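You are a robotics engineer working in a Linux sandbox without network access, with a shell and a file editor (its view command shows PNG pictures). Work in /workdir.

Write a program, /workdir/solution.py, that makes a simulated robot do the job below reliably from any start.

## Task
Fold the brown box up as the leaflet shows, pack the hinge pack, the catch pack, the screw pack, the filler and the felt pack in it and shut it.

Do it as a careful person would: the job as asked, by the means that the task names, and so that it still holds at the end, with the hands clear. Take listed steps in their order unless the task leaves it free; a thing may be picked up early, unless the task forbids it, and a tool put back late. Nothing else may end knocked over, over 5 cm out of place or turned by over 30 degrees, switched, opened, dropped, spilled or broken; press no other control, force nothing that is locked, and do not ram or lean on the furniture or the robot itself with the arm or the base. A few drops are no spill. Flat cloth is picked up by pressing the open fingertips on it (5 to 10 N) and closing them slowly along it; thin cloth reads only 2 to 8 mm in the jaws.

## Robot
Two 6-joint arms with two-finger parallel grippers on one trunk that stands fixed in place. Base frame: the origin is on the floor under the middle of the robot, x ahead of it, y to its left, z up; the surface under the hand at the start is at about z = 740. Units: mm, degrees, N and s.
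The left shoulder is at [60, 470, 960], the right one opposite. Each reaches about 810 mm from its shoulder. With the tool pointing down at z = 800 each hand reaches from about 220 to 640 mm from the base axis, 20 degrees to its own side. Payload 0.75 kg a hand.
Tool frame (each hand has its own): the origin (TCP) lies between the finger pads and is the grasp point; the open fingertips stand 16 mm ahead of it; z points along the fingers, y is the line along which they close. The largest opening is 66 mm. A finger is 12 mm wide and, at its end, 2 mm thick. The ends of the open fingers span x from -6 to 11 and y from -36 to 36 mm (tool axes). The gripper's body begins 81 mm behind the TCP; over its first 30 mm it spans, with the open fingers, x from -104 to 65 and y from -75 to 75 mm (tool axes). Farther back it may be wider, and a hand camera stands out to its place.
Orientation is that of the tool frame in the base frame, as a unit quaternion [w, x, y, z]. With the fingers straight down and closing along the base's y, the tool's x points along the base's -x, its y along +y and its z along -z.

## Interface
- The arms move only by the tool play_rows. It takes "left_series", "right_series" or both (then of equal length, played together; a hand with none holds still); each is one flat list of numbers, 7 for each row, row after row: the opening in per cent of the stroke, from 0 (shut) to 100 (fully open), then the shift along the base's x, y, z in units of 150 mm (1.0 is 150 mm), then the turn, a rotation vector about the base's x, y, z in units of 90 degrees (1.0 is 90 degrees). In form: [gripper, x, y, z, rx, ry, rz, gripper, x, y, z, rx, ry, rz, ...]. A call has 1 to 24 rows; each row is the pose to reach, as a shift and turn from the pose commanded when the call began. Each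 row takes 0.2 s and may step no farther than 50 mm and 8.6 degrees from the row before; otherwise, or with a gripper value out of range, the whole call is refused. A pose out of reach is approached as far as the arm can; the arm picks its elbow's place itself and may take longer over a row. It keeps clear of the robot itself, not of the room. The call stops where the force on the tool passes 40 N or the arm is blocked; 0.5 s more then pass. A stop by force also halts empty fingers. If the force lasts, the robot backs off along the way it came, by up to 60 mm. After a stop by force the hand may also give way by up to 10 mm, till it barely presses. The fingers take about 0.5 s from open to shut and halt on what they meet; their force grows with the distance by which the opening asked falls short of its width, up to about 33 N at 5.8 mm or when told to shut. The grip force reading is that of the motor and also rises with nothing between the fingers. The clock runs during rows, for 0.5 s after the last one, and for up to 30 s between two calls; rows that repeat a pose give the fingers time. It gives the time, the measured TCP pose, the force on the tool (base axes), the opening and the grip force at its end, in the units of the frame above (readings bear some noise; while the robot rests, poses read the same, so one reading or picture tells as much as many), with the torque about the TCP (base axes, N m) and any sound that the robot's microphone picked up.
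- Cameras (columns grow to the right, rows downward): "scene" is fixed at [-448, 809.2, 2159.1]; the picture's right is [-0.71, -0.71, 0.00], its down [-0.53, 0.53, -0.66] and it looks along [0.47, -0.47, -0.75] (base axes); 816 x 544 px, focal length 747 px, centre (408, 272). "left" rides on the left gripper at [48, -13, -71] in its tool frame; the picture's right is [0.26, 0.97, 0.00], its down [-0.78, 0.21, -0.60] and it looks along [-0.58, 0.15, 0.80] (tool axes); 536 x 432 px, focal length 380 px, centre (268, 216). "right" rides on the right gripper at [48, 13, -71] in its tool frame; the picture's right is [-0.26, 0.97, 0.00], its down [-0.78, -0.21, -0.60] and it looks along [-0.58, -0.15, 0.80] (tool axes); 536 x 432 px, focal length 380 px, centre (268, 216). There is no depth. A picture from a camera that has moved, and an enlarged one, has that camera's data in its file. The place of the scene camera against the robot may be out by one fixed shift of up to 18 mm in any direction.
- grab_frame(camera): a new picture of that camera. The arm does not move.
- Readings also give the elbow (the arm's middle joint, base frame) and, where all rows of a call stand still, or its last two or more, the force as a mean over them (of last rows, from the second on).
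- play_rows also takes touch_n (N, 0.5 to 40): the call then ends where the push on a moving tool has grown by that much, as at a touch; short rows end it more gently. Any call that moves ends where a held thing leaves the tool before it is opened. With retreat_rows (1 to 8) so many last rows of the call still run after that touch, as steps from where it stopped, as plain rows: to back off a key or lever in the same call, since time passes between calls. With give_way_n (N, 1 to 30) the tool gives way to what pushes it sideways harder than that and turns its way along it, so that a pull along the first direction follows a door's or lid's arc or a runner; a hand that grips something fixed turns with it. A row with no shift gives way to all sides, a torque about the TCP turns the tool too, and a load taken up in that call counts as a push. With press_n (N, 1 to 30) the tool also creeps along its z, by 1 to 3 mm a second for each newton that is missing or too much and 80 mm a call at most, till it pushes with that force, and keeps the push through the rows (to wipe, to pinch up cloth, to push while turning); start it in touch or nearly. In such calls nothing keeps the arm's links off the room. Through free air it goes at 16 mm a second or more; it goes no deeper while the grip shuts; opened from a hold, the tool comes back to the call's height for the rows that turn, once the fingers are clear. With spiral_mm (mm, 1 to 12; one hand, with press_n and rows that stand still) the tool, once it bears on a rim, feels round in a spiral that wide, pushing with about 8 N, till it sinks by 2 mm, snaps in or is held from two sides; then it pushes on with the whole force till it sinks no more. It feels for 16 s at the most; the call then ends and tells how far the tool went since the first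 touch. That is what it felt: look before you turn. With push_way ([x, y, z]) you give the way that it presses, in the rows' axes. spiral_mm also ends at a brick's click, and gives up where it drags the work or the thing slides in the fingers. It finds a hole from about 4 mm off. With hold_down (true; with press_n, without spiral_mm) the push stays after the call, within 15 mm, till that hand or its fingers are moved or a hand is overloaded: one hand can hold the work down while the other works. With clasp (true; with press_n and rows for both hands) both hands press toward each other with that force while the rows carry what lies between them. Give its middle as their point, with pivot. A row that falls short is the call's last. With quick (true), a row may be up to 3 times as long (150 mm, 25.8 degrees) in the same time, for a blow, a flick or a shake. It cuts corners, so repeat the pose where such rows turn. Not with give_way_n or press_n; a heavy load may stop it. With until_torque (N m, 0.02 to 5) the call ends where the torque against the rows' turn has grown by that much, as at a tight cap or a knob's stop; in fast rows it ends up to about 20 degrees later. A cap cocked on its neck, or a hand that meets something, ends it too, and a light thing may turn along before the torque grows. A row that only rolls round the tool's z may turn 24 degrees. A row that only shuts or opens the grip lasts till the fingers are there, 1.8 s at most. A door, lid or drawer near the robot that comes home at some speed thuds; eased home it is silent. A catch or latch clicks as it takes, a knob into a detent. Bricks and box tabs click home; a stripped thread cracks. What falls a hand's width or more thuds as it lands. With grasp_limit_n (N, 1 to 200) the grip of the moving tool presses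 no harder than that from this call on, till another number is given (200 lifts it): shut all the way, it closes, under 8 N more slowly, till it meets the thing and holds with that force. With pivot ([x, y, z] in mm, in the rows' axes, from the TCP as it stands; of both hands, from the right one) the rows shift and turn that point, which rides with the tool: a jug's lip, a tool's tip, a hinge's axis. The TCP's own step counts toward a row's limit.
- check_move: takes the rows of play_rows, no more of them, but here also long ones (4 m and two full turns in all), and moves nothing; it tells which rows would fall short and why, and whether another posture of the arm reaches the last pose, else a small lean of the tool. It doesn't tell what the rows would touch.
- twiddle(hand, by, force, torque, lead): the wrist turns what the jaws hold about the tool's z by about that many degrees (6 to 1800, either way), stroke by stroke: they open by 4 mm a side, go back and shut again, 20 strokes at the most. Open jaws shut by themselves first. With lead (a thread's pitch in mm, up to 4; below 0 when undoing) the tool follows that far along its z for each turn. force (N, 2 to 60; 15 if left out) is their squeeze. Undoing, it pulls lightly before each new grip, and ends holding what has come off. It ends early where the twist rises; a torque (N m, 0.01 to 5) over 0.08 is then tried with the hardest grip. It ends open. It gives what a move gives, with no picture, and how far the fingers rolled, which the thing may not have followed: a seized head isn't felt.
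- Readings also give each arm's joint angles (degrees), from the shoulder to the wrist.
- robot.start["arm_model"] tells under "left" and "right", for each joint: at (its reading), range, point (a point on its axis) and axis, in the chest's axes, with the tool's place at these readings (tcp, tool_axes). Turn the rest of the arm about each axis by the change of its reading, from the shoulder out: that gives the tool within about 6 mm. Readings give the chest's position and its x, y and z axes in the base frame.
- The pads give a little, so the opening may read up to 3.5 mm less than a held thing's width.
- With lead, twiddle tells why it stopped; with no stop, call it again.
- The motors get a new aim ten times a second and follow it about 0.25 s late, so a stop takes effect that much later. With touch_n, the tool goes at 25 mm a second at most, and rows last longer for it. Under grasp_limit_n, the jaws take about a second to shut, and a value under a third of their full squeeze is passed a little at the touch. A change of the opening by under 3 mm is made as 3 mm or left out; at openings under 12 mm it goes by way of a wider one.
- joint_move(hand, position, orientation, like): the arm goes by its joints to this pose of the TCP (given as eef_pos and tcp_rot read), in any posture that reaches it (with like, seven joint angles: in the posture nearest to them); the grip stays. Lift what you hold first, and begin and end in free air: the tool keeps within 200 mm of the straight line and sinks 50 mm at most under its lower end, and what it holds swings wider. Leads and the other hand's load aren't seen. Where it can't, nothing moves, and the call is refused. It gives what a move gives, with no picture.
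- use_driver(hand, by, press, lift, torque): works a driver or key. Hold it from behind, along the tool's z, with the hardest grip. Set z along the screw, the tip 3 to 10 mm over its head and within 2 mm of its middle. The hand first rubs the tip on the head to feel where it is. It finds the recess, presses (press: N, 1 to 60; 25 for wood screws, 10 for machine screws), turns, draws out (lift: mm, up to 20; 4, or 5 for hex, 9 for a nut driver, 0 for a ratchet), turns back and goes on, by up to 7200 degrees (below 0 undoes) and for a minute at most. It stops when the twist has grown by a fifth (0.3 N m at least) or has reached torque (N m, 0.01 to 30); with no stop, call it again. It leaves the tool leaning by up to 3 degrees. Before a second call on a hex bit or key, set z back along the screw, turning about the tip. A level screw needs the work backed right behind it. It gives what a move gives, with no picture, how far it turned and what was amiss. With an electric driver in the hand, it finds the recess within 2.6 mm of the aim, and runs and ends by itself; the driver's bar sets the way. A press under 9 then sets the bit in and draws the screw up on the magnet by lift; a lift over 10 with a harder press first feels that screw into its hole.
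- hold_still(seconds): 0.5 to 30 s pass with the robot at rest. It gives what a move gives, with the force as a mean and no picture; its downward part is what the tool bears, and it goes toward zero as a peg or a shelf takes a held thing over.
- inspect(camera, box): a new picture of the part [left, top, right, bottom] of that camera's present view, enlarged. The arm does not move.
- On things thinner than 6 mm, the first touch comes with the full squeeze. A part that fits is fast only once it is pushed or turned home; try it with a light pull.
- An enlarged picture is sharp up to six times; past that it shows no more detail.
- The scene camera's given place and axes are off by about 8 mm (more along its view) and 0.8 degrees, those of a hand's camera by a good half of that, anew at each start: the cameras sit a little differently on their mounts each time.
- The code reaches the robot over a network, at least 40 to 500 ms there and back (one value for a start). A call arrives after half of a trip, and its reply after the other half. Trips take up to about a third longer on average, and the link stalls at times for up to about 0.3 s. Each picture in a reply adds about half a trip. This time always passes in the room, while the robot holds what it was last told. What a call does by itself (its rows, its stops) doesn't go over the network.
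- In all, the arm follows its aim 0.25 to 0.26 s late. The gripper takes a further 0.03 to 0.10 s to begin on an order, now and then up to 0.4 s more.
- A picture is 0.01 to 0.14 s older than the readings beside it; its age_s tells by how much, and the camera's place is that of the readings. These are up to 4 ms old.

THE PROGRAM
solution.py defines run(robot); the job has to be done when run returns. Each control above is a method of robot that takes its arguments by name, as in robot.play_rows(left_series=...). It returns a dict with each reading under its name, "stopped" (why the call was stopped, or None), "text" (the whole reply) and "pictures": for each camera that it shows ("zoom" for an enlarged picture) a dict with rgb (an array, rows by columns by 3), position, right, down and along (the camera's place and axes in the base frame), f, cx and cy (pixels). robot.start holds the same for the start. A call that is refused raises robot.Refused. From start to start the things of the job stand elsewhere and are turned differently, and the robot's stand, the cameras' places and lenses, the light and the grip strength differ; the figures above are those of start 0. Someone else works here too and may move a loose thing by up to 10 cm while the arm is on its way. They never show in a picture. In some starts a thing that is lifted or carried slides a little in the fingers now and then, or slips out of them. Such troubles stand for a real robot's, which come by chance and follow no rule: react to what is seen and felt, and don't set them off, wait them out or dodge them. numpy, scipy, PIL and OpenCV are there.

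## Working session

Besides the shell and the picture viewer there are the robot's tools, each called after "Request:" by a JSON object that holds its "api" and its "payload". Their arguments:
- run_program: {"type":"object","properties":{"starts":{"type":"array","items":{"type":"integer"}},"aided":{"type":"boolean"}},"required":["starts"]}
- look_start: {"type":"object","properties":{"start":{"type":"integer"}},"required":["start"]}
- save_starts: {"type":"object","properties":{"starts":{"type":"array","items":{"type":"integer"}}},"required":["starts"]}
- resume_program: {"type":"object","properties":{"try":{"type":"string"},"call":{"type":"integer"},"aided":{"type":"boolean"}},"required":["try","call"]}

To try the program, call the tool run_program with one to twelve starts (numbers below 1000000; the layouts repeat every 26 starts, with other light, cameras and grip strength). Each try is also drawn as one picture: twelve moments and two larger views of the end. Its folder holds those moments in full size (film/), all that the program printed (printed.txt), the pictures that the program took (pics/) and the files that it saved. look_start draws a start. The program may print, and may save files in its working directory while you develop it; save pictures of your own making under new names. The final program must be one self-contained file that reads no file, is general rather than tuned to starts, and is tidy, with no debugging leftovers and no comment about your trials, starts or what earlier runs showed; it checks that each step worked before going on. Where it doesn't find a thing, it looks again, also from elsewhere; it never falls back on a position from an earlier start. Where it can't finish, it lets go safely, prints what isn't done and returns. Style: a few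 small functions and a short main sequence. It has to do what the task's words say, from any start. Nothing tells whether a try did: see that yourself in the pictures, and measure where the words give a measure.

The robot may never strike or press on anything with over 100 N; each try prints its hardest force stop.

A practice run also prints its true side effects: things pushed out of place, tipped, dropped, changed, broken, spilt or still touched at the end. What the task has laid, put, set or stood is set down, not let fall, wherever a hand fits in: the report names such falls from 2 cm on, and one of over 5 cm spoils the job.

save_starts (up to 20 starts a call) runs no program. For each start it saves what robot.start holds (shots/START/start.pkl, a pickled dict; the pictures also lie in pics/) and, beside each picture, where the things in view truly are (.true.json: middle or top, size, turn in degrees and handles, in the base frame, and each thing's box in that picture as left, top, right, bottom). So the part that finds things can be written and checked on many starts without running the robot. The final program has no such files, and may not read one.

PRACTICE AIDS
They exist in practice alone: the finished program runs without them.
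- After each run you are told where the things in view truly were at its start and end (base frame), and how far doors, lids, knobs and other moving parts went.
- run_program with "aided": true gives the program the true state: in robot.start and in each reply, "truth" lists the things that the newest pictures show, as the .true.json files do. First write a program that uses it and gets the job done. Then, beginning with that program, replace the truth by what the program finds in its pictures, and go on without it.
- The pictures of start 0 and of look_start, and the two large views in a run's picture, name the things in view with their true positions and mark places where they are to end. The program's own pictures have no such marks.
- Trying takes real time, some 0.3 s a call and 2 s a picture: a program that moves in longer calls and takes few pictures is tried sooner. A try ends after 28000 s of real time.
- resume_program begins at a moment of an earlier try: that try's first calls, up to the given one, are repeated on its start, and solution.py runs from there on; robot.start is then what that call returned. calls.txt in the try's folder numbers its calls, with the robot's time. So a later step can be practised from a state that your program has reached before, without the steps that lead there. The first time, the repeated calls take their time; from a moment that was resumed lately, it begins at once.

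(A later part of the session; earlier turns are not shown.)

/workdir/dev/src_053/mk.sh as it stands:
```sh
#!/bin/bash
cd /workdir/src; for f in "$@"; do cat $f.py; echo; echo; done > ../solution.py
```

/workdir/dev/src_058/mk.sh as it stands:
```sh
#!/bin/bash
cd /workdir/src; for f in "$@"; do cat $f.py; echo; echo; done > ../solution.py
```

```bash
cd /workdir; ls; wc -l src/*.py; cat src/all.sh
```

```text
dev
pics
runs
shots
solution.py
src
start0
  143 src/a_geo.py
   86 src/b_box.py
  208 src/c_cell.py
   25 src/cmp.py
  269 src/d_see.py
   49 src/dev.py
  138 src/e_moves.py
  195 src/f_tray.py
   63 src/fake.py
  154 src/g_lid.py
  144 src/h_packs.py
  121 src/i_main.py
   92 src/lib.py
   17 src/rd.py
   26 src/rp.py
   23 src/t1.py
    1 src/t10.py
   10 src/t2.py
   19 src/t3.py
   13 src/t4.py
   17 src/t5.py
   28 src/t6.py
    8 src/t7.py
   44 src/t8.py
   32 src/t9.py
    9 src/tr.py
 1934 total
#!/bin/bash
cd /workdir/src; ./mk.sh a_geo b_box dev c_cell d_see e_moves f_tray g_lid h_packs i_main "$@"
```

```bash
cd /workdir/src; cat a_geo.py b_box.py c_cell.py
```

```text
"""Fold the brown box as its leaflet shows, pack five things in it and shut it.

Lengths are in mm, angles in degrees, forces in N. The box's frame has its origin on the table under the
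middle of the base, y toward the front wall and z up. The work is done with the lid to the robot's right;
where it lies to the left, the whole robot is driven through a mirror.
"""
from collections import namedtuple
from contextlib import suppress
from itertools import product

import cv2
import numpy as np
from scipy.ndimage import map_coordinates
from scipy.spatial.transform import Rotation

TABLE = 740.0
UP = np.array([0.0, 0.0, 1.0])
SIDE = {"left": -1, "right": 1}
OTHER = {"left": "right", "right": "left"}


class Trouble(Exception):
    """A step could not be done."""


# ---------------------------------------------------------------- geometry

def unit(v):
    return np.asarray(v, float) / np.linalg.norm(v)


def cos_sin(angle):
    return np.cos(np.radians(angle)), np.sin(np.radians(angle))


def wrap(angle, period=360):
    return (angle + period / 2) % period - period / 2


def spin(vector):
    return Rotation.from_rotvec(vector, degrees=True).as_matrix()


def rotvec(R):
    return Rotation.from_matrix(R).as_rotvec(degrees=True)


def from_quat(q):
    return Rotation.from_quat(np.roll(q, -1)).as_matrix()


def ry(angle):
    c, s = cos_sin(angle)
    return np.array([[c, 0, s], [0, 1, 0], [-s, 0, c]])


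def rz(angle):
    c, s = cos_sin(angle)
    return np.array([[c, -s, 0], [s, c, 0], [0, 0, 1]])


def tool(heading, lean, roll=0):
    """Fingers that lean from straight down toward a heading; at roll 0 the camera is underneath."""
    return rz(heading) @ ry(180 - lean) @ rz(roll)


def between(a, b, share):
    """The pose that lies this share of the way from pose a to pose b."""
    return a[0] + (b[0] - a[0]) * share, spin(rotvec(b[1] @ a[1].T) * share) @ a[1]


def steps_between(a, b, length, angle):
    """How many steps of at most this length and angle lead from pose a to pose b."""
    return max(np.linalg.norm(b[0] - a[0]) / length, np.linalg.norm(rotvec(b[1] @ a[1].T)) / angle, 1)


# ---------------------------------------------------------------- the arm's model

LIMITS = np.array([[-175, 175], [-104, 70], [25, 178], [-175, 175], [-105, 126], [-175, 175]], float)
STIFFNESS = np.array([300, 320, 420, 120, 120, 40.0])


def shoulder(hand):
    return np.array([60.0, -470.0 * SIDE[hand], 960.0])


def links(hand, q):
    """Orientation of the upper arm, the forearm, the wrist and the tool."""
    s = SIDE[hand]
    upper = rz(s * q[0]) @ ry(q[1])
    fore = upper @ ry(q[2])
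    wrist = fore @ rz(s * q[3]) @ ry(q[4])
    return upper, fore, wrist, wrist @ rz(s * q[5])


def forward(hand, q):
    """The tool's pose at these joint angles."""
    upper, fore, _, R = links(hand, q)
    return shoulder(hand) + upper @ [60, 0, 300] + 300 * fore[:, 2] + 200 * R[:, 2], R


def inverse(hand, p, R, like):
    """Joint angles for a pose, in the wrist posture nearest to like; None where it is out of reach."""
    s, w = SIDE[hand], p - 200 * R[:, 2] - shoulder(hand)
    d, upper = np.linalg.norm(w), np.hypot(60, 300)
    if d > upper + 299:
        return None
    heading = np.degrees(np.arctan2(w[1], w[0]))
    lean = np.degrees(np.arccos(w[2] / d) - np.arccos((upper ** 2 + d ** 2 - 9e4) / (2 * upper * d)))
    bend = 180 - np.degrees(np.arccos((upper ** 2 + 9e4 - d ** 2) / (600 * upper)))
    M, options = (rz(heading) @ ry(lean + bend)).T @ R, []
    for k in (1, -1):
        wrist = np.degrees([s * np.arctan2(k * M[1, 2], k * M[0, 2]), k * np.arccos(np.clip(M[2, 2], -1, 1)),
                            s * np.arctan2(k * M[2, 1], -k * M[2, 0])])
        q = np.r_[s * heading, lean - 11.31, bend + 11.31, wrist]
        if (q >= LIMITS[:, 0]).all() and (q <= LIMITS[:, 1]).all():
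            options.append(q)
    return min(options, key=lambda q: np.abs(q - like).sum(), default=None)


def joint_axes(hand, q):
    """Each joint's axis, and a point on it as seen from the shoulder."""
    s, (upper, fore, wrist, _) = SIDE[hand], links(hand, q)
    elbow = upper @ [60, 0, 300]
    axes = np.array([s * UP, upper[:, 1], upper[:, 1], s * fore[:, 2], wrist[:, 1], s * wrist[:, 2]])
    return axes, np.array([0 * elbow, 0 * elbow, elbow] + 3 * [elbow + 300 * fore[:, 2]])


def torques(hand, q, point, force):
    """Joint torques (N m) from a force at a point that is given from the shoulder."""
    axes, origins = joint_axes(hand, q)
    return (np.cross(point - origins, force) * axes).sum(1) / 1000


def sag_and_play(hand, q):
    """How far each joint sinks under the arm's weight, and how far its friction holds it back."""
    origins = joint_axes(hand, q)[1]
    elbow, wrist = origins[2], origins[3]
    load = (torques(hand, q, 0.6 * elbow, -7.85 * UP) * [0, 1, 0, 0, 0, 0]
            + torques(hand, q, 0.4 * elbow + 0.6 * wrist, -8.83 * UP) * [0, 1, 1, 0, 0, 0]
            + torques(hand, q, wrist + links(hand, q)[3] @ [-8, 0, 75], -9.32 * UP))
    return (load * [0, 0.1875, 0.137, 0.48, 0.48, 0] - [0, 0.2, 0.1, 0, 0, 0],
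            np.abs(load) * [0, 0.0725, 0.055, 0, 0, 0] + [0.2, 0.6, 0.3, 0.3, 0.28, 0.25])
# ---------------------------------------------------------------- the box's model

Panel = namedtuple("Panel", "parent crease outward outline")


def both_halves(half):
    return half + [(-x, y) for x, y in half[::-1]]


def flipped(outline, s, t=1):
    return [(s * x, t * y) for x, y in outline][::s * t]


def make_panels():
    """The blank's panels, each with a point of its crease and its flat outline.

    Sides, wings and ears carry signs in their names: s is 1 far from the robot, t is 1 at the front wall.
    """
    panels = {
        "base": Panel(None, None, None, both_halves([(101.5, -101.5), (101.5, 101.5)])),
        "front": Panel("base", (0, 101.5), (0, 1), both_halves([(103, 101.5), (103, 154.7)])),
        "top": Panel("front", (0, 154.7), (0, 1), both_halves([(99.5, 154.7), (99.5, 161.2)])),
        "inner": Panel("top", (0, 161.2), (0, 1), both_halves([(99.5, 161.2), (96.5, 212.5)])),
        "back": Panel("base", (0, -101.5), (0, -1), both_halves([(101.5, -154.6), (101.5, -101.5)])),
        "lid": Panel("back", (0, -154.6), (0, -1), both_halves([(97.5, -347.8), (97.5, -154.6)])),
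        "flap": Panel("lid", (0, -347.8), (0, -1), both_halves([(80, -393), (92, -347.8)])),
    }
    side = [(101.5, -100), (155, -100), (155, 100), (101.5, 100)]
    ear = [(104.5, 98.2), (153.3, 98.2), (153.3, 139), (143.5, 158.5), (104.5, 158.5)]
    wing = [(97, -342), (142, -324.5), (142, -211), (134, -194), (125, -180), (115, -169), (105, -163.5), (97, -162)]
    for s in (1, -1):
        panels["side", s] = Panel("base", (101.5 * s, 0), (s, 0), flipped(side, s))
        panels["wing", s] = Panel("lid", (97 * s, -267), (s, 0), flipped(wing, s))
        for t in (1, -1):
            panels["ear", s, t] = Panel(("side", s), (129 * s, 98.2 * t), (0, t), flipped(ear, s, t))
    return panels


PANELS = make_panels()


def limb(name):
    """The wall by which a panel hangs on the base."""
    return name if PANELS[name].parent in ("base", None) else limb(PANELS[name].parent)


def panel_frame(name, angles):
    """The turn and shift that take a panel from the flat blank's mid-plane to its place in the box's frame."""
    parent, crease, outward, _ = PANELS[name]
    if parent is None:
        return np.eye(3), 1.5 * UP
    R, shift = panel_frame(parent, angles)
    fold, point = spin(angles.get(name, 0) * np.cross([*outward, 0], UP)), np.array([*crease, 0])
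    return R @ fold, shift + R @ (point - fold @ point)


def outside(name, x, y, angles, clear=0.0):
    """A point on a panel's outer face, or clear of it, and the direction that pushes that face in."""
    R, shift = panel_frame(name, angles)
    return R @ [x, y, -1.5 - clear] + shift, R[:, 2]


def box_solids(angles):
    """The corners of every panel."""
    for name, panel in PANELS.items():
        R, shift = panel_frame(name, angles)
        yield np.array([(x, y, z) for x, y in panel.outline for z in (-1.5, 1.5)]) @ R.T + shift


# A pack's size, its colour (as View.like takes it) and its spot in the box (x, y, the hand's heading).
Pack = namedtuple("Pack", "size colour spot")
PACKS = {
    "hinge pack": Pack((78, 46, 20), (-0.46, 0.41, 0.14), (44, 41, 0)),
    "catch pack": Pack((70, 44, 20), (0.9, -0.05, 0.5), (52, 38, 90)),
    "screw pack": Pack((60, 40, 20), (0.2, -1.1, 0.5), (-48, 45, 0)),
    "filler": Pack((50, 50, 20), (-0.33, -0.15, 0.16), (-4, 46, 0)),
    "felt pack": Pack((56, 36, 18), (-0.5, -0.25, 0.24), (-56, 12, 90)),
}


def pack_solid(name, x, y, yaw):
    """The corners of a pack on the table. Of the round filler, whose side mirrors the table, only the top counts."""
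    corners = np.array(list(product((-0.5, 0.5), (-0.5, 0.5), (0, 1))))
    if name == "filler":
        corners = np.c_[np.transpose(cos_sin(np.arange(0, 360, 18))) / 2, np.ones(20)]
    return corners * PACKS[name].size @ rz(yaw).T + (x, y, TABLE)
# ---------------------------------------------------------------- moving the arms

# A way-point: the tool's position and orientation, the fingers' gap and the force that they are to exert.
Way = namedtuple("Way", "p R gap force", defaults=(None, None, None, None))
TIP = (4, 0, 16)
CAMERA_AXES = ("right", "down", "along")


class Arm:
    """One arm: its calibration, and the orders that bring its soft joints to a pose and make them push."""

    def __init__(self, hand, reading):
        self.hand, self.offset, self.shift, self.lens = hand, np.zeros(6), np.zeros(3), np.zeros(6)
        self.trim, self.drift = np.zeros((2, 6)), np.zeros(6)
        self.take_over(reading)

    def take_over(self, reading):
        """Go on from where the arm is, as at the start or after a stop."""
        self.q, self.sent = self.joints(reading), self.read_pose(reading)
        gap = 0 if reading[self.hand + "_finger_force"] > 2 else min(reading[self.hand + "_opening"], 66)
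        self.aim = Way(*self.pose(reading), gap, np.zeros(3))

    def read_pose(self, reading):
        return np.array(reading[self.hand + "_eef_pos"]), from_quat(reading[self.hand + "_tcp_rot"])

    def joints(self, reading):
        return np.delete(reading[self.hand + "_joint angles"], 2) + self.offset

    def pose(self, reading):
        """Where the tool truly is, by the calibration."""
        q, (p, R) = self.joints(reading), self.read_pose(reading)
        (p0, R0), (p1, R1) = forward(self.hand, q - self.offset), forward(self.hand, q)
        return p + p1 - p0 + self.shift, R1 @ R0.T @ R

    def order(self, way):
        """The pose to command for a way-point, and its joint angles."""
        q = inverse(self.hand, way.p - self.shift, way.R, self.q)
        if q is None:
            raise Trouble(f"the {self.hand} hand cannot reach {way.p.round()}")
        self.drift, self.q, self.aim = np.clip(self.drift + (q - self.q) / 0.06, -1, 1), q, way
        sag, play = sag_and_play(self.hand, q)
        push = np.degrees(torques(self.hand, q, way.p + way.R @ TIP - shoulder(self.hand), way.force) / STIFFNESS)
        trim = (self.trim[0] * (1 - self.drift) + self.trim[1] * (1 + self.drift)) / 2
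        told = q - self.offset - sag + play * self.drift + push + trim
        p, R = forward(self.hand, told)
        return p + [-0.3, -0.3 * SIDE[self.hand], 0.5], R, told

    def learn(self, before, reading):
        """After a move through free air, trim each joint's order for the way that it went."""
        now = self.joints(reading)
        went, short = (now - before) * self.drift, (self.q - now) * self.drift
        for j in np.flatnonzero((np.abs(self.drift) == 1) & (went > -0.05) & ((went > 0.1) | (short > 0))):
            k = int(self.drift[j] > 0)
            self.trim[k, j] = np.clip(self.trim[k, j] + self.q[j] - now[j], -1, 1)

    def rows(self, ways, step):
        """Way-points in full, cut into short steps; what a way-point leaves out stays as it was."""
        rows = [self.aim]
        for way in ways:
            a = rows[-1]
            b = Way(*(old if new is None else np.asarray(new, float) for new, old in zip(way, a)))
            n = int(np.ceil(max(steps_between(a, b, step, 5.5), np.linalg.norm(b.force - a.force) / 4)))
            rows += [Way(*between(a, b, i / n), b.gap, a.force + (b.force - a.force) * i / n)
                     for i in range(1, n + 1)]
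        return rows[1:]


class Mirror:
    """The robot as seen in a mirror that swaps left and right."""

    def __init__(self, robot, reading):
        self.robot, self.Refused, self.start = robot, robot.Refused, self.reflect(reading)

    def __getattr__(self, tool_name):
        return lambda **arguments: self.reflect(getattr(self.robot, tool_name)(**self.reflect(arguments)))

    def reflect(self, values):
        reflected, is_picture = {}, "rgb" in values
        for key, value in values.items():
            if isinstance(value, dict):
                value = self.reflect(value)
            elif key in ("hand", "camera"):
                value = OTHER[value]
            elif key.endswith("series"):
                value = (np.reshape(value, (-1, 7)) * (1, 1, -1, 1, -1, 1, -1)).ravel().tolist()
            elif key.endswith(("tcp_rot", "orientation")):
                value = np.multiply(value, (1, -1, 1, -1)).tolist()
            elif key.endswith(("eef_pos", "ft_force", "position")) or is_picture and key in CAMERA_AXES:
                value = np.multiply(value, (1, -1, 1)).tolist()
            hand, *rest = key.partition("_")
            reflected[key if is_picture else "".join([OTHER.get(hand, hand), *rest])] = value
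        return reflected


class Cell:
    """The robot's two arms, and the box and the packs as they were last seen."""

    def __init__(self, robot):
        self.robot, self.reading, self.clicked = robot, robot.start, False
        self.arms = {hand: Arm(hand, robot.start) for hand in SIDE}
        self.centre, self.yaw, self.angles = np.array([400, 0, TABLE]), 0.0, dict.fromkeys(PANELS, 0)
        self.packs, self.views = {}, []

    def place(self, point):
        """From the box's frame to the robot's."""
        return self.centre + point @ rz(self.yaw).T

    def at(self, point, R, tip=TIP, gap=None, force=None):
        """The way-point that puts a point of the tool at a point of the box's frame."""
        B = rz(self.yaw)
        return Way(self.place(point) - B @ R @ tip, B @ R, gap, None if force is None else B @ force)

    def where(self, hand, tip=TIP):
        """Where a point of the tool is in the box's frame."""
        p, R = self.arms[hand].pose(self.reading)
        return (p + R @ tip - self.centre) @ rz(self.yaw)

    def pressing(self, hand):
        return self.reading[hand + "_ft_force"][2]

    def opening(self, hand):
        return self.reading[hand + "_opening"]

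    def move(self, step=24, free=False, limit=None, **ways):
        """Play way-points for one hand or both; free says that they touch nothing, limit caps the grip."""
        rows = {hand: self.arms[hand].rows(ways[hand], step) for hand in ways}
        count = max(map(len, rows.values()))
        if FAKE: FAKE.check(self, rows)  #dev
        before = {hand: arm.joints(self.reading) for hand, arm in self.arms.items()}
        series, last = [], {hand: arm.sent for hand, arm in self.arms.items()}
        for i in range(count):
            goal = {hand: arm.order(rows[hand][min(i, len(rows[hand]) - 1)])[:2] if hand in rows else arm.sent
                    for hand, arm in self.arms.items()}
            n = int(np.ceil(max(steps_between(last[hand], goal[hand], 49, 8.5) for hand in SIDE)))
            series += [{hand: (*between(last[hand], goal[hand], k / n), self.arms[hand].aim.gap) for hand in SIDE}
                       for k in range(1, n + 1)]
            last = goal
        for part in np.array_split(series, np.ceil(len(series) / 24)):
            self.play(part, {"grasp_limit_n": limit} if limit else {})
        for hand in ways if free else ():
            self.arms[hand].learn(before[hand], self.reading)

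    def play(self, series, options):
        for hand, arm in self.arms.items():
            numbers = [(gap / 0.66, *(p - arm.sent[0]) / 150, *rotvec(R @ arm.sent[1].T) / 90)
                       for p, R, gap in (row[hand] for row in series)]
            options = {**options, hand + "_series": np.ravel(numbers).tolist()}
            arm.sent = series[-1][hand][:2]
        self.note(self.robot.play_rows(**options))

    def note(self, reading):
        """Keep a reply, listen for the tabs' click, and give the step up after a stop."""
        self.reading = reading
        self.clicked |= "heard: click" in reading["text"]
        odd(reading)  #dev
        if reading["stopped"]:
            raise Trouble(reading["stopped"])
        if "out of reach" in reading["text"]:
            raise Trouble("a hand could not get where it was sent")

    def jump(self, hand, way):
        """Go by the joints, which also makes the commanded pose known exactly."""
        arm = self.arms[hand]
        arm.q = np.r_[arm.q[:3], 0, 70, 0]
        p, R, told = arm.order(Way(way.p, way.R, arm.aim.gap, np.zeros(3)))
        arm.sent = p, R
        self.note(self.robot.joint_move(hand=hand, position=p.tolist(), like=np.insert(told, 2, 0).tolist(),
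                                        orientation=np.roll(Rotation.from_matrix(R).as_quat(), 1).tolist()))

    def settle(self, *hands, within=0.8):
        """Nudge hands in free air until they are where they were sent."""
        for _ in range(3):
            off = [self.arms[hand] for hand in hands]
            off = [arm for arm in off if np.linalg.norm(arm.aim.p - arm.pose(self.reading)[0]) > within]
            if not off:
                return
            for arm in off:
                error = arm.q - arm.joints(self.reading)
                arm.drift = np.sign(error) * (np.abs(error) > [0.04, 0.04, 0.06, 0.15, 0.1, 0.3])
            self.move(free=True, **{arm.hand: [Way()] for arm in off})

    def bear(self, force, *hands, urge=0.0, rounds=2):
        """Correct the push of hands on the table to this force, and urge them on where they are held back."""
        arms = [self.arms[hand] for hand in hands]
        for _ in range(rounds):
            more = np.array([np.r_[urge * (arm.aim.p - arm.pose(self.reading)[0])[:2],
                                   0.7 * (self.pressing(arm.hand) - force)] for arm in arms])
            if (np.abs(more) < (1.1, 1.1, 2.2)).all():
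                return
            forces = np.clip(more + [arm.aim.force for arm in arms], (-12, -12, -36), (12, 12, 0))
            self.move(**{hand: [Way(force=push)] * 2 for hand, push in zip(hands, forces)})
            for hand in hands: say(self, hand, 'bear')  #dev

    def against(self, hand, ways, step=24):
        """Move one hand while the other, which holds the work down, pushes back."""
        rows, down = self.arms[hand].rows(ways, step), self.arms[OTHER[hand]].aim.force[2]
        self.move(45, **{hand: rows, OTHER[hand]: [Way(force=(*-0.55 * row.force[:2], down)) for row in rows]})

    def swing(self, hand, q):
        """Go to a posture in a straight line of the joints."""
        self.move(**{hand: [Way(*forward(hand, step)) for step in np.linspace(self.arms[hand].q, q, 9)[1:]]})

    def wait(self, seconds):
        self.note(self.robot.hold_still(seconds=seconds))

    def rise(self, height, *hands):
        """Stop pushing, then go straight up."""
        self.move(**{hand: [Way(force=(0, 0, 0)), Way(self.arms[hand].aim.p + height * UP)] for hand in hands})
```

```bash
cd /workdir/src; cat d_see.py e_moves.py
```

```text
# ---------------------------------------------------------------- seeing

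# Colours as View.like takes them, and the hue (red less blue) at which card turns into table.
TABLE_COLOUR, CARD_COLOUR, WHITE = (-0.22, 0.22, 0.17), (0.2, -0.33, 0.2), (0, -0.05, 0.17)
BORDER = 0.12

# The corners of an open finger, in the tool's frame.
FINGER = np.array([*product((-4, 12), (30, 38), [18]), *product((-29, 32), (33, 60), [-45])])

# Postures from which a hand's camera sees the blank, spread so that each joint's offset shows.
TOUR = [(44, 25, 73, 10, 53, -20), (44, 31, 84, 13, 37, 21), (12, 7, 147, 103, 33, -8), (8, -1, 117, 51, 45, 142),
        (12, 5, 113, 34, 60, 40), (51, 44, 60, -19, 100, 97), (66, 43, 58, -37, 106, -11), (56, 2, 137, -74, 37, -18),
        (51, 39, 76, -42, 86, -103), (43, 44, 66, -32, 102, -45)]


def grow(mask, pixels):
    disc = cv2.getStructuringElement(cv2.MORPH_ELLIPSE, (2 * pixels + 1,) * 2)
    return cv2.dilate(mask.astype(np.uint8), disc) > 0


def shrink(mask, pixels):
    return ~grow(~mask, pixels)


class View:
    """A hand camera's picture, white-balanced on the blue table and sorted by colour."""

    def __init__(self, arm, reading, picture):
        self.arm, self.q = arm, arm.joints(reading) - arm.offset
        self.f, self.middle = picture["f"], np.array([picture["cx"], picture["cy"]]) - 0.5
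        self.shape = picture["rgb"].shape[:2]
        p, R = forward(arm.hand, self.q)
        self.mount = (picture["position"] - p) @ R, R.T @ np.transpose([picture[axis] for axis in CAMERA_AXES])
        self.place()
        p, R = arm.pose(reading)
        self.free = self.cover([p + (FINGER * (1, s, 1)) @ R.T for s in (1, -1)]) == 0
        self.free[[0, -1]] = self.free[:, [0, -1]] = False
        self.balance(picture["rgb"])
        self.sort_colours()

    def balance(self, rgb):
        """Split the picture into hue and brightness, and scale both so that the table always looks the same."""
        rgb = cv2.GaussianBlur(rgb.astype(np.float32), (0, 0), 0.8) + 4
        red, blue, bright = np.log(rgb[..., 0] / rgb[..., 1]), np.log(rgb[..., 2] / rgb[..., 1]), rgb.max(2)
        table = self.free & (blue - red > 0.2) & (bright > 70)
        if table.sum() > 3000:
            red, blue = red - np.median(red[table]) - 0.21, blue - np.median(blue[table]) + 0.21
            bright = bright / np.median(bright[table]) * 140
        self.red, self.blue, self.bright = red, blue, bright

    def sort_colours(self):
        """Mark the table, the card and the card's outline, and how much each pixel speaks for card."""
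        self.table, self.card = self.like(*TABLE_COLOUR, 50), shrink(self.like(*CARD_COLOUR, 50), 1)
        if self.card.sum() > 10000:
            core = self.like(np.median(self.red[self.card]), np.median(self.blue[self.card]), 0.07, 50)
            self.card &= grow(shrink(core, 1), 5)
        self.outline = grow(self.card, 1) & grow(self.table, 12)
        other = self.free & (self.bright > 35) & ~self.like(*CARD_COLOUR, 0)
        against = np.maximum(self.table, np.float32(0.6) * other)
        self.evidence = cv2.GaussianBlur(np.float32(grow(self.card, 1)) - against, (0, 0), 1)

    def like(self, red, blue, within, bright):
        """Where the colour, as the logarithms of red and blue over green, is near this one."""
        return self.free & (np.hypot(self.red - red, self.blue - blue) < within) & (self.bright > bright)

    def place(self):
        """Work out from the arm's calibration where the camera truly was."""
        arm = self.arm
        p, R = forward(arm.hand, self.q + arm.offset)
        self.eye = p + arm.shift + R @ (self.mount[0] + arm.lens[:3])
        self.axes = R @ spin(arm.lens[3:]) @ self.mount[1]

    def on_plane(self, pixels, height):
        """Where the pixels' rays are this high over the table."""
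        rays = np.c_[(pixels - self.middle) / self.f, np.ones(len(pixels))] @ self.axes.T
        return self.eye + rays * (TABLE + height - self.eye[2]) / np.minimum(rays[:, 2:], -0.01)

    def hull(self, corners):
        """The outline of a convex solid, in sixteenths of a pixel."""
        seen = (corners - self.eye) @ self.axes
        return cv2.convexHull(np.int32(16 * (self.middle + self.f * seen[:, :2] / np.maximum(seen[:, 2:], 10))))

    def cover(self, solids):
        """The pixels that some convex solids, given by their corners, would hide."""
        mask = np.zeros(self.shape, np.uint8)
        for corners in solids:
            cv2.fillConvexPoly(mask, self.hull(corners), 1, shift=4)
        return mask

    def borders(self):
        """Points, finer than pixels, where card meets table."""
        near = grow(self.card, 4) & grow(shrink(self.table, 1), 4)
        level, points = self.red - self.blue - BORDER, []
        for step in ((0, 1), (1, 0)):
            after = np.roll(level, np.negative(step), (0, 1))
            found = np.nonzero((near & (level * after < 0))[:-1, :-1])
            points += [(np.transpose(found) + np.outer(level[found] / (level - after)[found], step))[:, ::-1]]
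        return np.vstack(points)


def picture(cell, hand):
    cell.wait(0.5)
    return View(cell.arms[hand], cell.reading, cell.robot.grab_frame(camera=hand)["pictures"][hand])


def lookout(hand, x=400, y=330, height=310, heading=90, lean=-5):
    """An open hand high over its own side of the table."""
    return Way(np.array([x, -SIDE[hand] * y, TABLE + height]), tool(SIDE[hand] * heading, lean), 66, np.zeros(3))


def blank_distance():
    """A function that tells how far points of the box's frame lie outside the flat blank."""
    inside = np.zeros((4000, 2400), np.uint8)
    for panel in PANELS.values():
        cv2.fillConvexPoly(inside, np.int32(np.add(panel.outline, (300, 600)) * 64), 1, shift=4)
    inside = shrink(grow(inside, 8), 8).astype(np.uint8)
    field = (cv2.distanceTransform(1 - inside, cv2.DIST_L2, 5) - cv2.distanceTransform(inside, cv2.DIST_L2, 5)) / 4
    field = cv2.GaussianBlur(field, (0, 0), 1.5).astype(float) + 0.12
    return lambda points: map_coordinates(field, (4 * (points[:, 1::-1] + (600, 300))).T, order=1, mode="nearest")


def fit_arms(cell, views):
    """Fit the joints' offsets and the cameras' places until all views agree on the blank; tell if they do."""
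    distance, borders = blank_distance(), [view.borders()[::6] for view in views]
    spread = np.array(2 * [1.5, 1, 1, 3, 2, 3, 6, 6, 4, 3, 3, 5, 0.5, 0.5, 0.5] + [200, 200, 200])

    def seen(x, height):
        """Adopt the unknowns x, and give the borders in the box's frame as if they lay at this height."""
        x = x * spread
        for arm, part in zip(cell.arms.values(), (x[:15], x[15:30])):
            arm.offset, arm.shift, arm.lens = part[:6], part[6:9], part[9:]
        cell.centre, cell.yaw = np.array([400 + x[30], x[31], TABLE]), x[32]
        for view in views:
            view.place()
        points = np.vstack([view.on_plane(pixels, height) for view, pixels in zip(views, borders)])
        return (points - cell.centre) @ rz(cell.yaw)

    def refine(x):
        """Robust Gauss-Newton steps; give the share of the borders that end on the blank's outline."""
        for scale in np.geomspace(30, 0.8, 20):
            low, high = seen(x, 0), seen(x, 3)
            misfit = np.minimum(distance(low), distance(high))
            points = np.where((misfit < distance(low))[:, None], high, low)
            slope = np.transpose([distance(points + step) - distance(points - step) for step in 0.5 * np.eye(3)])
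            J = np.array([((seen(x + 1e-4 * step, 3) - high) * slope).sum(1) for step in np.eye(33)]) / 1e-4
            weighted = J * 0.1 / (1 + (misfit / scale) ** 2) ** 2 / max(scale / 2, 1) ** 2
            x = x - np.linalg.solve(weighted @ J.T + np.eye(33), weighted @ misfit + x)
        return np.mean(np.abs(np.minimum(distance(seen(x, 0)), distance(seen(x, 3)))) < 1.5)

    rough = seen(np.zeros(33), 3)[::8]
    guesses = [min((np.abs(distance((rough - (x, y, 0)) @ rz(yaw))).clip(0, 30).sum(), x, y, yaw)
                   for x, y in product(range(-100, 201, 20), range(-260, 261, 20))) for yaw in range(-180, 180, 10)]
    return any(refine(np.r_[np.zeros(30), guess[1:]] / spread) > 0.6 for guess in sorted(guesses)[:8])


def survey(cell):
    """Look at the flat blank from many postures of each arm, to find it and to calibrate the arms on it."""
    for hand in SIDE:
        cell.jump(hand, lookout(hand))
    for turn in (0, 6, -6):
        views = []
        for hand in SIDE:
            for q in TOUR:
                cell.swing(hand, np.add(q, (turn, 0, 0, 0, 0, 0)))
                views.append(picture(cell, hand))
            cell.move(**{hand: [lookout(hand)]})
        if fit_arms(cell, views):
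            for arm in cell.arms.values(): log('cal', arm.offset, arm.shift, arm.lens)  #dev
            return
    raise Trouble("the flat blank is not to be seen")


def climb(score, x, steps):
    """Improve x by steps along each axis, which grow finer; give the best score and x."""
    best, steps = (score(x), tuple(x)), np.diag(np.array(steps, float))
    while steps[0, 0] > 0.2:
        better = max((score(best[1] + step), tuple(best[1] + step)) for step in [*steps, *-steps])
        best, steps = (better, steps) if better[0] > best[0] else (best, steps / 2)
    return best


def fit_box(cell, views, creases):
    """Fit the box's place and these creases to the views; give the share of its outline left unexplained."""
    def covers(solids, pose):
        solids = [corners @ rz(pose[2]).T + (*pose[:2], TABLE) for corners in solids]
        return [(view, view.cover(solids)) for view in views]

    def score(solids, pose):
        return sum(cv2.mean(view.evidence * cover)[0] * cover.size for view, cover in covers(solids, pose))

    def fit(first_step):
        pose, angles = (*cell.centre[:2], cell.yaw), dict(cell.angles)
        for step, span in ((first_step, 190), (4, 8), (1, 0)):
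            solids = list(box_solids(angles))
            best, pose = climb(lambda pose: score(solids, pose), pose, (step, step, step / 4))
            for name in creases:
                changes = np.arange(-span, span + 1, 10 if span > 8 else 2)
                options = np.unique(np.clip(angles[name] + changes, -50 if "ear" in name else 0, 104))
                angles[name] = max(options, key=lambda a: score(box_solids({**angles, name: a}), pose)
                                   - 60 * np.tanh(abs(a - cell.angles[name]) / 15))
        return best, pose, angles

    _, pose, cell.angles = max(fit(0), fit(32), key=lambda result: result[0])
    cell.centre, cell.yaw = np.array([*pose[:2], TABLE]), pose[2]
    fitted = covers(box_solids(cell.angles), pose)
    wrong = sum(np.where(cover, view.table, view.outline).sum() for view, cover in fitted)
    return (wrong + 1) / (sum(view.outline.sum() for view in views) + 1)


def in_shade(cell, ear):
    """An ear that is folded in has no outline of its own, but shows as a dark patch on the base."""
    solids = dict(zip(PANELS, box_solids({**cell.angles, ear: 88})))
    patch, base = (np.concatenate([view.bright[shrink(view.cover([cell.place(solids[name])]) > 0, 2) & view.free]
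                                   for view in cell.views]) for name in (ear, "base"))
    return min(patch.size, base.size) > 50 and np.median(patch) < 0.74 * np.median(base)


def withdraw(cell, **where):
    """Both hands go up and back to their lookouts."""
    raised = {hand: Way(np.r_[arm.aim.p[:2], max(arm.aim.p[2], TABLE + 130)]) for hand, arm in cell.arms.items()}
    cell.move(45, **{hand: [raised[hand], lookout(hand, **where)] for hand in SIDE})


def look(cell, expected):
    """See where the box is and how the limbs worked on stand; what is hidden is taken to be as expected."""
    centre, yaw, angles = cell.centre, cell.yaw, {**cell.angles, **expected}
    creases = [name for name in PANELS if limb(name) in map(limb, expected)]
    for where in ({}, {"y": 260, "lean": -15}, {"x": 330, "y": 300, "heading": 60, "lean": -10}):
        withdraw(cell, **where)
        cell.centre, cell.yaw, cell.angles = centre, yaw, dict(angles)
        cell.views = [picture(cell, hand) for hand in SIDE]
        unexplained = fit_box(cell, cell.views, creases)
        cell.angles.update({name: 88 for name in expected if "ear" in name and in_shade(cell, name)})
        seen(cell, unexplained)  #dev
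        if unexplained < 0.3:
            return
    raise Trouble("the box is not to be made out")


def fit_pack(view, name):
    """How well a pack's shape and colours fit into a view at best, from 0 to 1, and its x, y and yaw there."""
    def score(pose):
        return (evidence * view.cover([pack_solid(name, *pose)])).sum()

    own, white = view.like(*PACKS[name].colour, 35), view.like(*WHITE, 60)
    body = shrink(grow(own | white, 4), 4)
    ground = (view.table | grow(view.card, 1)) & ~body
    evidence = cv2.GaussianBlur(np.float32(body) - ground, (0, 0), 1)
    labels = grow(shrink(white & (view.bright > 120), 2), 10)
    _, _, stats, middles = cv2.connectedComponentsWithStats(np.uint8(grow(own & labels, 2)))
    best = 0, (0, 0, 0)
    for k in np.argsort(-stats[1:, cv2.CC_STAT_AREA])[:6] + 1:
        seed = view.on_plane(middles[[k]], 18)[0]
        if np.linalg.norm(seed - view.eye) < 650:
            pose = max(climb(score, (*seed[:2], yaw), (8, 8, 20)) for yaw in (0, 60, 120))[1]
            solid = pack_solid(name, *pose)
            inside, area = view.free & (view.cover([solid]) > 0), cv2.contourArea(view.hull(solid)) / 256
            around = grow(inside, int(np.sqrt(area) / 8) + 1) & view.free & ~inside
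            if own[inside].sum() > 0.03 * area and white[inside].sum() > 0.15 * area:
                fit = (inside & ~ground).sum() / (max(area, inside.sum()) + (around & ~ground).sum())
                best = max(best, (fit, pose))
    return best


def spot_packs(view):
    """The packs that a view shows; where two fit in one place, the better counts."""
    fits = {name: fit_pack(view, name) for name in PACKS}
    return {name: np.array(pose) for name, (fit, pose) in fits.items() if fit > 0.81 and not any(
        rival > fit and np.hypot(*np.subtract(pose, place)[:2]) < 25 for rival, place in fits.values())}
# ---------------------------------------------------------------- ways of handling card

def lowest(R, y=0):
    """The corner of a fingertip that meets the table first."""
    return (10 if R[2, 0] < -0.08 else -2 if R[2, 0] > 0.08 else 4, y, 16)


def hold(cell, hand, x, y, R, force, over=110, level=3):
    """Come from the height over and press with shut fingers on card that lies at this level."""
    def at(z, **more):
        return cell.at((x, y, z), R, lowest(R), **more)

    cell.move(free=True, **{hand: [at(over, gap=0), at(level + 11)]})
    cell.settle(hand, within=2)
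    cell.move(8, **{hand: [at(level), at(level, force=-1.15 * force * UP)]})
    cell.bear(force, hand)
    say(cell, hand, 'hold', lowest(R))  #dev


class Edge:
    """A crease, the free edge beyond it, and an open hand whose outer finger works on that edge."""

    def __init__(self, cell, hand, name, spot, reach, R):
        self.cell, self.hand, self.name, self.reach, self.R = cell, hand, name, reach, R
        self.outward = np.array([*PANELS[name].outward, 0.0])
        self.crease = np.array([*np.where(self.outward[:2], PANELS[name].crease, spot), 1.5])
        self.outer, self.gap = np.sign(R[:, 1] @ self.outward), 66

    def tip(self):
        return lowest(self.R, self.outer * self.gap / 2)

    def at(self, angle, scoop=6, radius=0, drop=0, push=0, lift=0):
        """The outer fingertip at the edge, tipped by scoop, pushing along the card and lifting across it."""
        c, s = cos_sin(angle)
        along, across = c * self.outward + s * UP, c * UP - s * self.outward
        point = self.crease + (self.reach + radius) * along - 1.2 * across - drop * UP
        R = spin(scoop * np.cross(UP, self.outward)) @ self.R
        return self.cell.at(point, R, self.tip(), self.gap, lift * across - push * along)

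    def found(self):
        """The fingertip's angle and distance from the crease."""
        tip = self.cell.where(self.hand, self.tip()) - self.crease
        return np.degrees(np.arctan2(tip[2], tip @ self.outward)), np.hypot(tip[2], tip @ self.outward)

    def move(self, ways, step=24):
        self.cell.against(self.hand, ways, step)
        say(self.cell, self.hand, str(self.name), self.tip())  #dev

    def come_down(self, scoop, height):
        self.cell.move(free=True, **{self.hand: [self.at(0, scoop, 8, -height), self.at(0, scoop, 8, -10)]})
        self.cell.settle(self.hand)

    def pry(self, lift, path):
        """Raise the edge off the table by the pad's friction, along a path of (angle, scoop, radius, push)."""
        _, scoop, _, push = path[0]
        self.move([self.at(0, scoop, 6, -2), self.at(0, scoop, 6, 2, lift=-1), self.at(0, scoop, 0, 2, 2, -1),
                   self.at(0, scoop, 0, 2, push, -1), self.at(0, scoop, 0, 1, push)], 4)
        self.follow(lift, path)

    def follow(self, lift, path):
        """Carry the edge on along such a path."""
        self.move([self.at(a, k, radius, push=push, lift=lift * min(1, a / 10)) for a, k, radius, push in path], 4)

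    def drop(self, angle, scoop):
        """Let a raised edge spring back, and draw the finger away from it."""
        self.move([self.at(0.7 * angle, scoop, push=3, lift=1), self.at(0.5 * angle, scoop, 11)], 6)

    def bend_over(self, top, force, seconds):
        """From under the raised edge push the panel over to top, let its crease set there, and ease it back."""
        self.move([self.at(0, 6, 10, -25), self.at(0, 6, 8, -6)], 12)
        self.move([self.at(a, drop=drop, push=push, lift=lift) for a, drop, push, lift in
                   ((22, 13, 0, 0), (24, 13, 4, 2), (32, 11, 4, 4), (45, 8, 3, 4), (60, 8, 1, 4))], 6)
        ways = []
        for a in np.arange(64, top + 2, 4):
            self.gap = np.interp(a, (60, 84), (66, 30))
            ways.append(self.at(a, radius=-8, lift=np.interp(a, (top - 25, top), (4, force))))
        self.move(ways, 8)
        for _ in range(seconds // 2):
            force = np.clip(force + 0.7 * (top - self.found()[0]), 3, 18)
            self.move([self.at(top, radius=-8, lift=force)] * 6)
        self.move([self.at(a - 4, radius=-6) for a in np.linspace(top - 6, 0.45 * top, 6)], 10)
        self.cell.rise(55, self.hand)


def crease_up(edge):
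    """Pry a short panel up, so that it stays clear of the table. A small first lift lets the pad bite deeper."""
    path = [(a, 6, 0, np.interp(a, (20, 27, 50), (22, 20, 8))) for a in (5, 10, 15, 20, 27, 35, 43, 50)]
    edge.come_down(6, 90)
    for count in (2, 5, 5, 5):
        edge.pry(5, path[:count])
        if count > 2 and edge.found()[1] > edge.reach - 8:
            edge.follow(5, path[count:])
            return edge.drop(50, 6)
        edge.drop(path[count - 1][0], 6)


def check_grip(cell, hand, low, high, what):
    if FAKE: return  #dev
    if not low < cell.opening(hand) < high:
        raise Trouble(f"{what} is not between the fingers")


def on_front(cell, z=25, tilt=0, **more):
    """The left hand astride the rolled front wall, with the tray tilted forward about that wall's foot."""
    T, foot = spin([-tilt, 0, 0]), np.array([0, 103, 0])
    return cell.at(foot + T @ (0, -5, z), T @ tool(0, 0), **more)


def pinch_front(cell):
    cell.move(free=True, left=[on_front(cell, 110, gap=40), on_front(cell, 65)])
    cell.settle("left", within=1.5)
    cell.move(12, free=True, left=[on_front(cell)])
    cell.move(left=[Way(gap=0)] * 3)
    say(cell, 'left', 'pinched')  #dev
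    check_grip(cell, "left", 5, 13, "the front wall")


def shifting(cell, x, y):
    """Move the box's frame, step by step, until it stands square at this place."""
    start, goal = (cell.centre, rz(cell.yaw)), (np.array([x, y, TABLE]), np.eye(3))
    for share in (0.1, 0.3, 0.55, 0.8, 1):
        cell.centre, B = between(start, goal, share)
        cell.yaw = rotvec(B)[2]
        yield


def drag(cell, x, y):
    """Pull the formed tray by its front wall until it stands square at this place."""
    pinch_front(cell)
    cell.move(10, left=[on_front(cell) for _ in shifting(cell, x, y)])
    say(cell, 'left', 'dragged')  #dev
    release(cell, "left")


def release(cell, hand, gap=40, height=85):
    cell.move(**{hand: [Way(force=(0, 0, 0))]})
    cell.move(**{hand: [Way(gap=gap)] * 3})
    cell.rise(height, hand)
```

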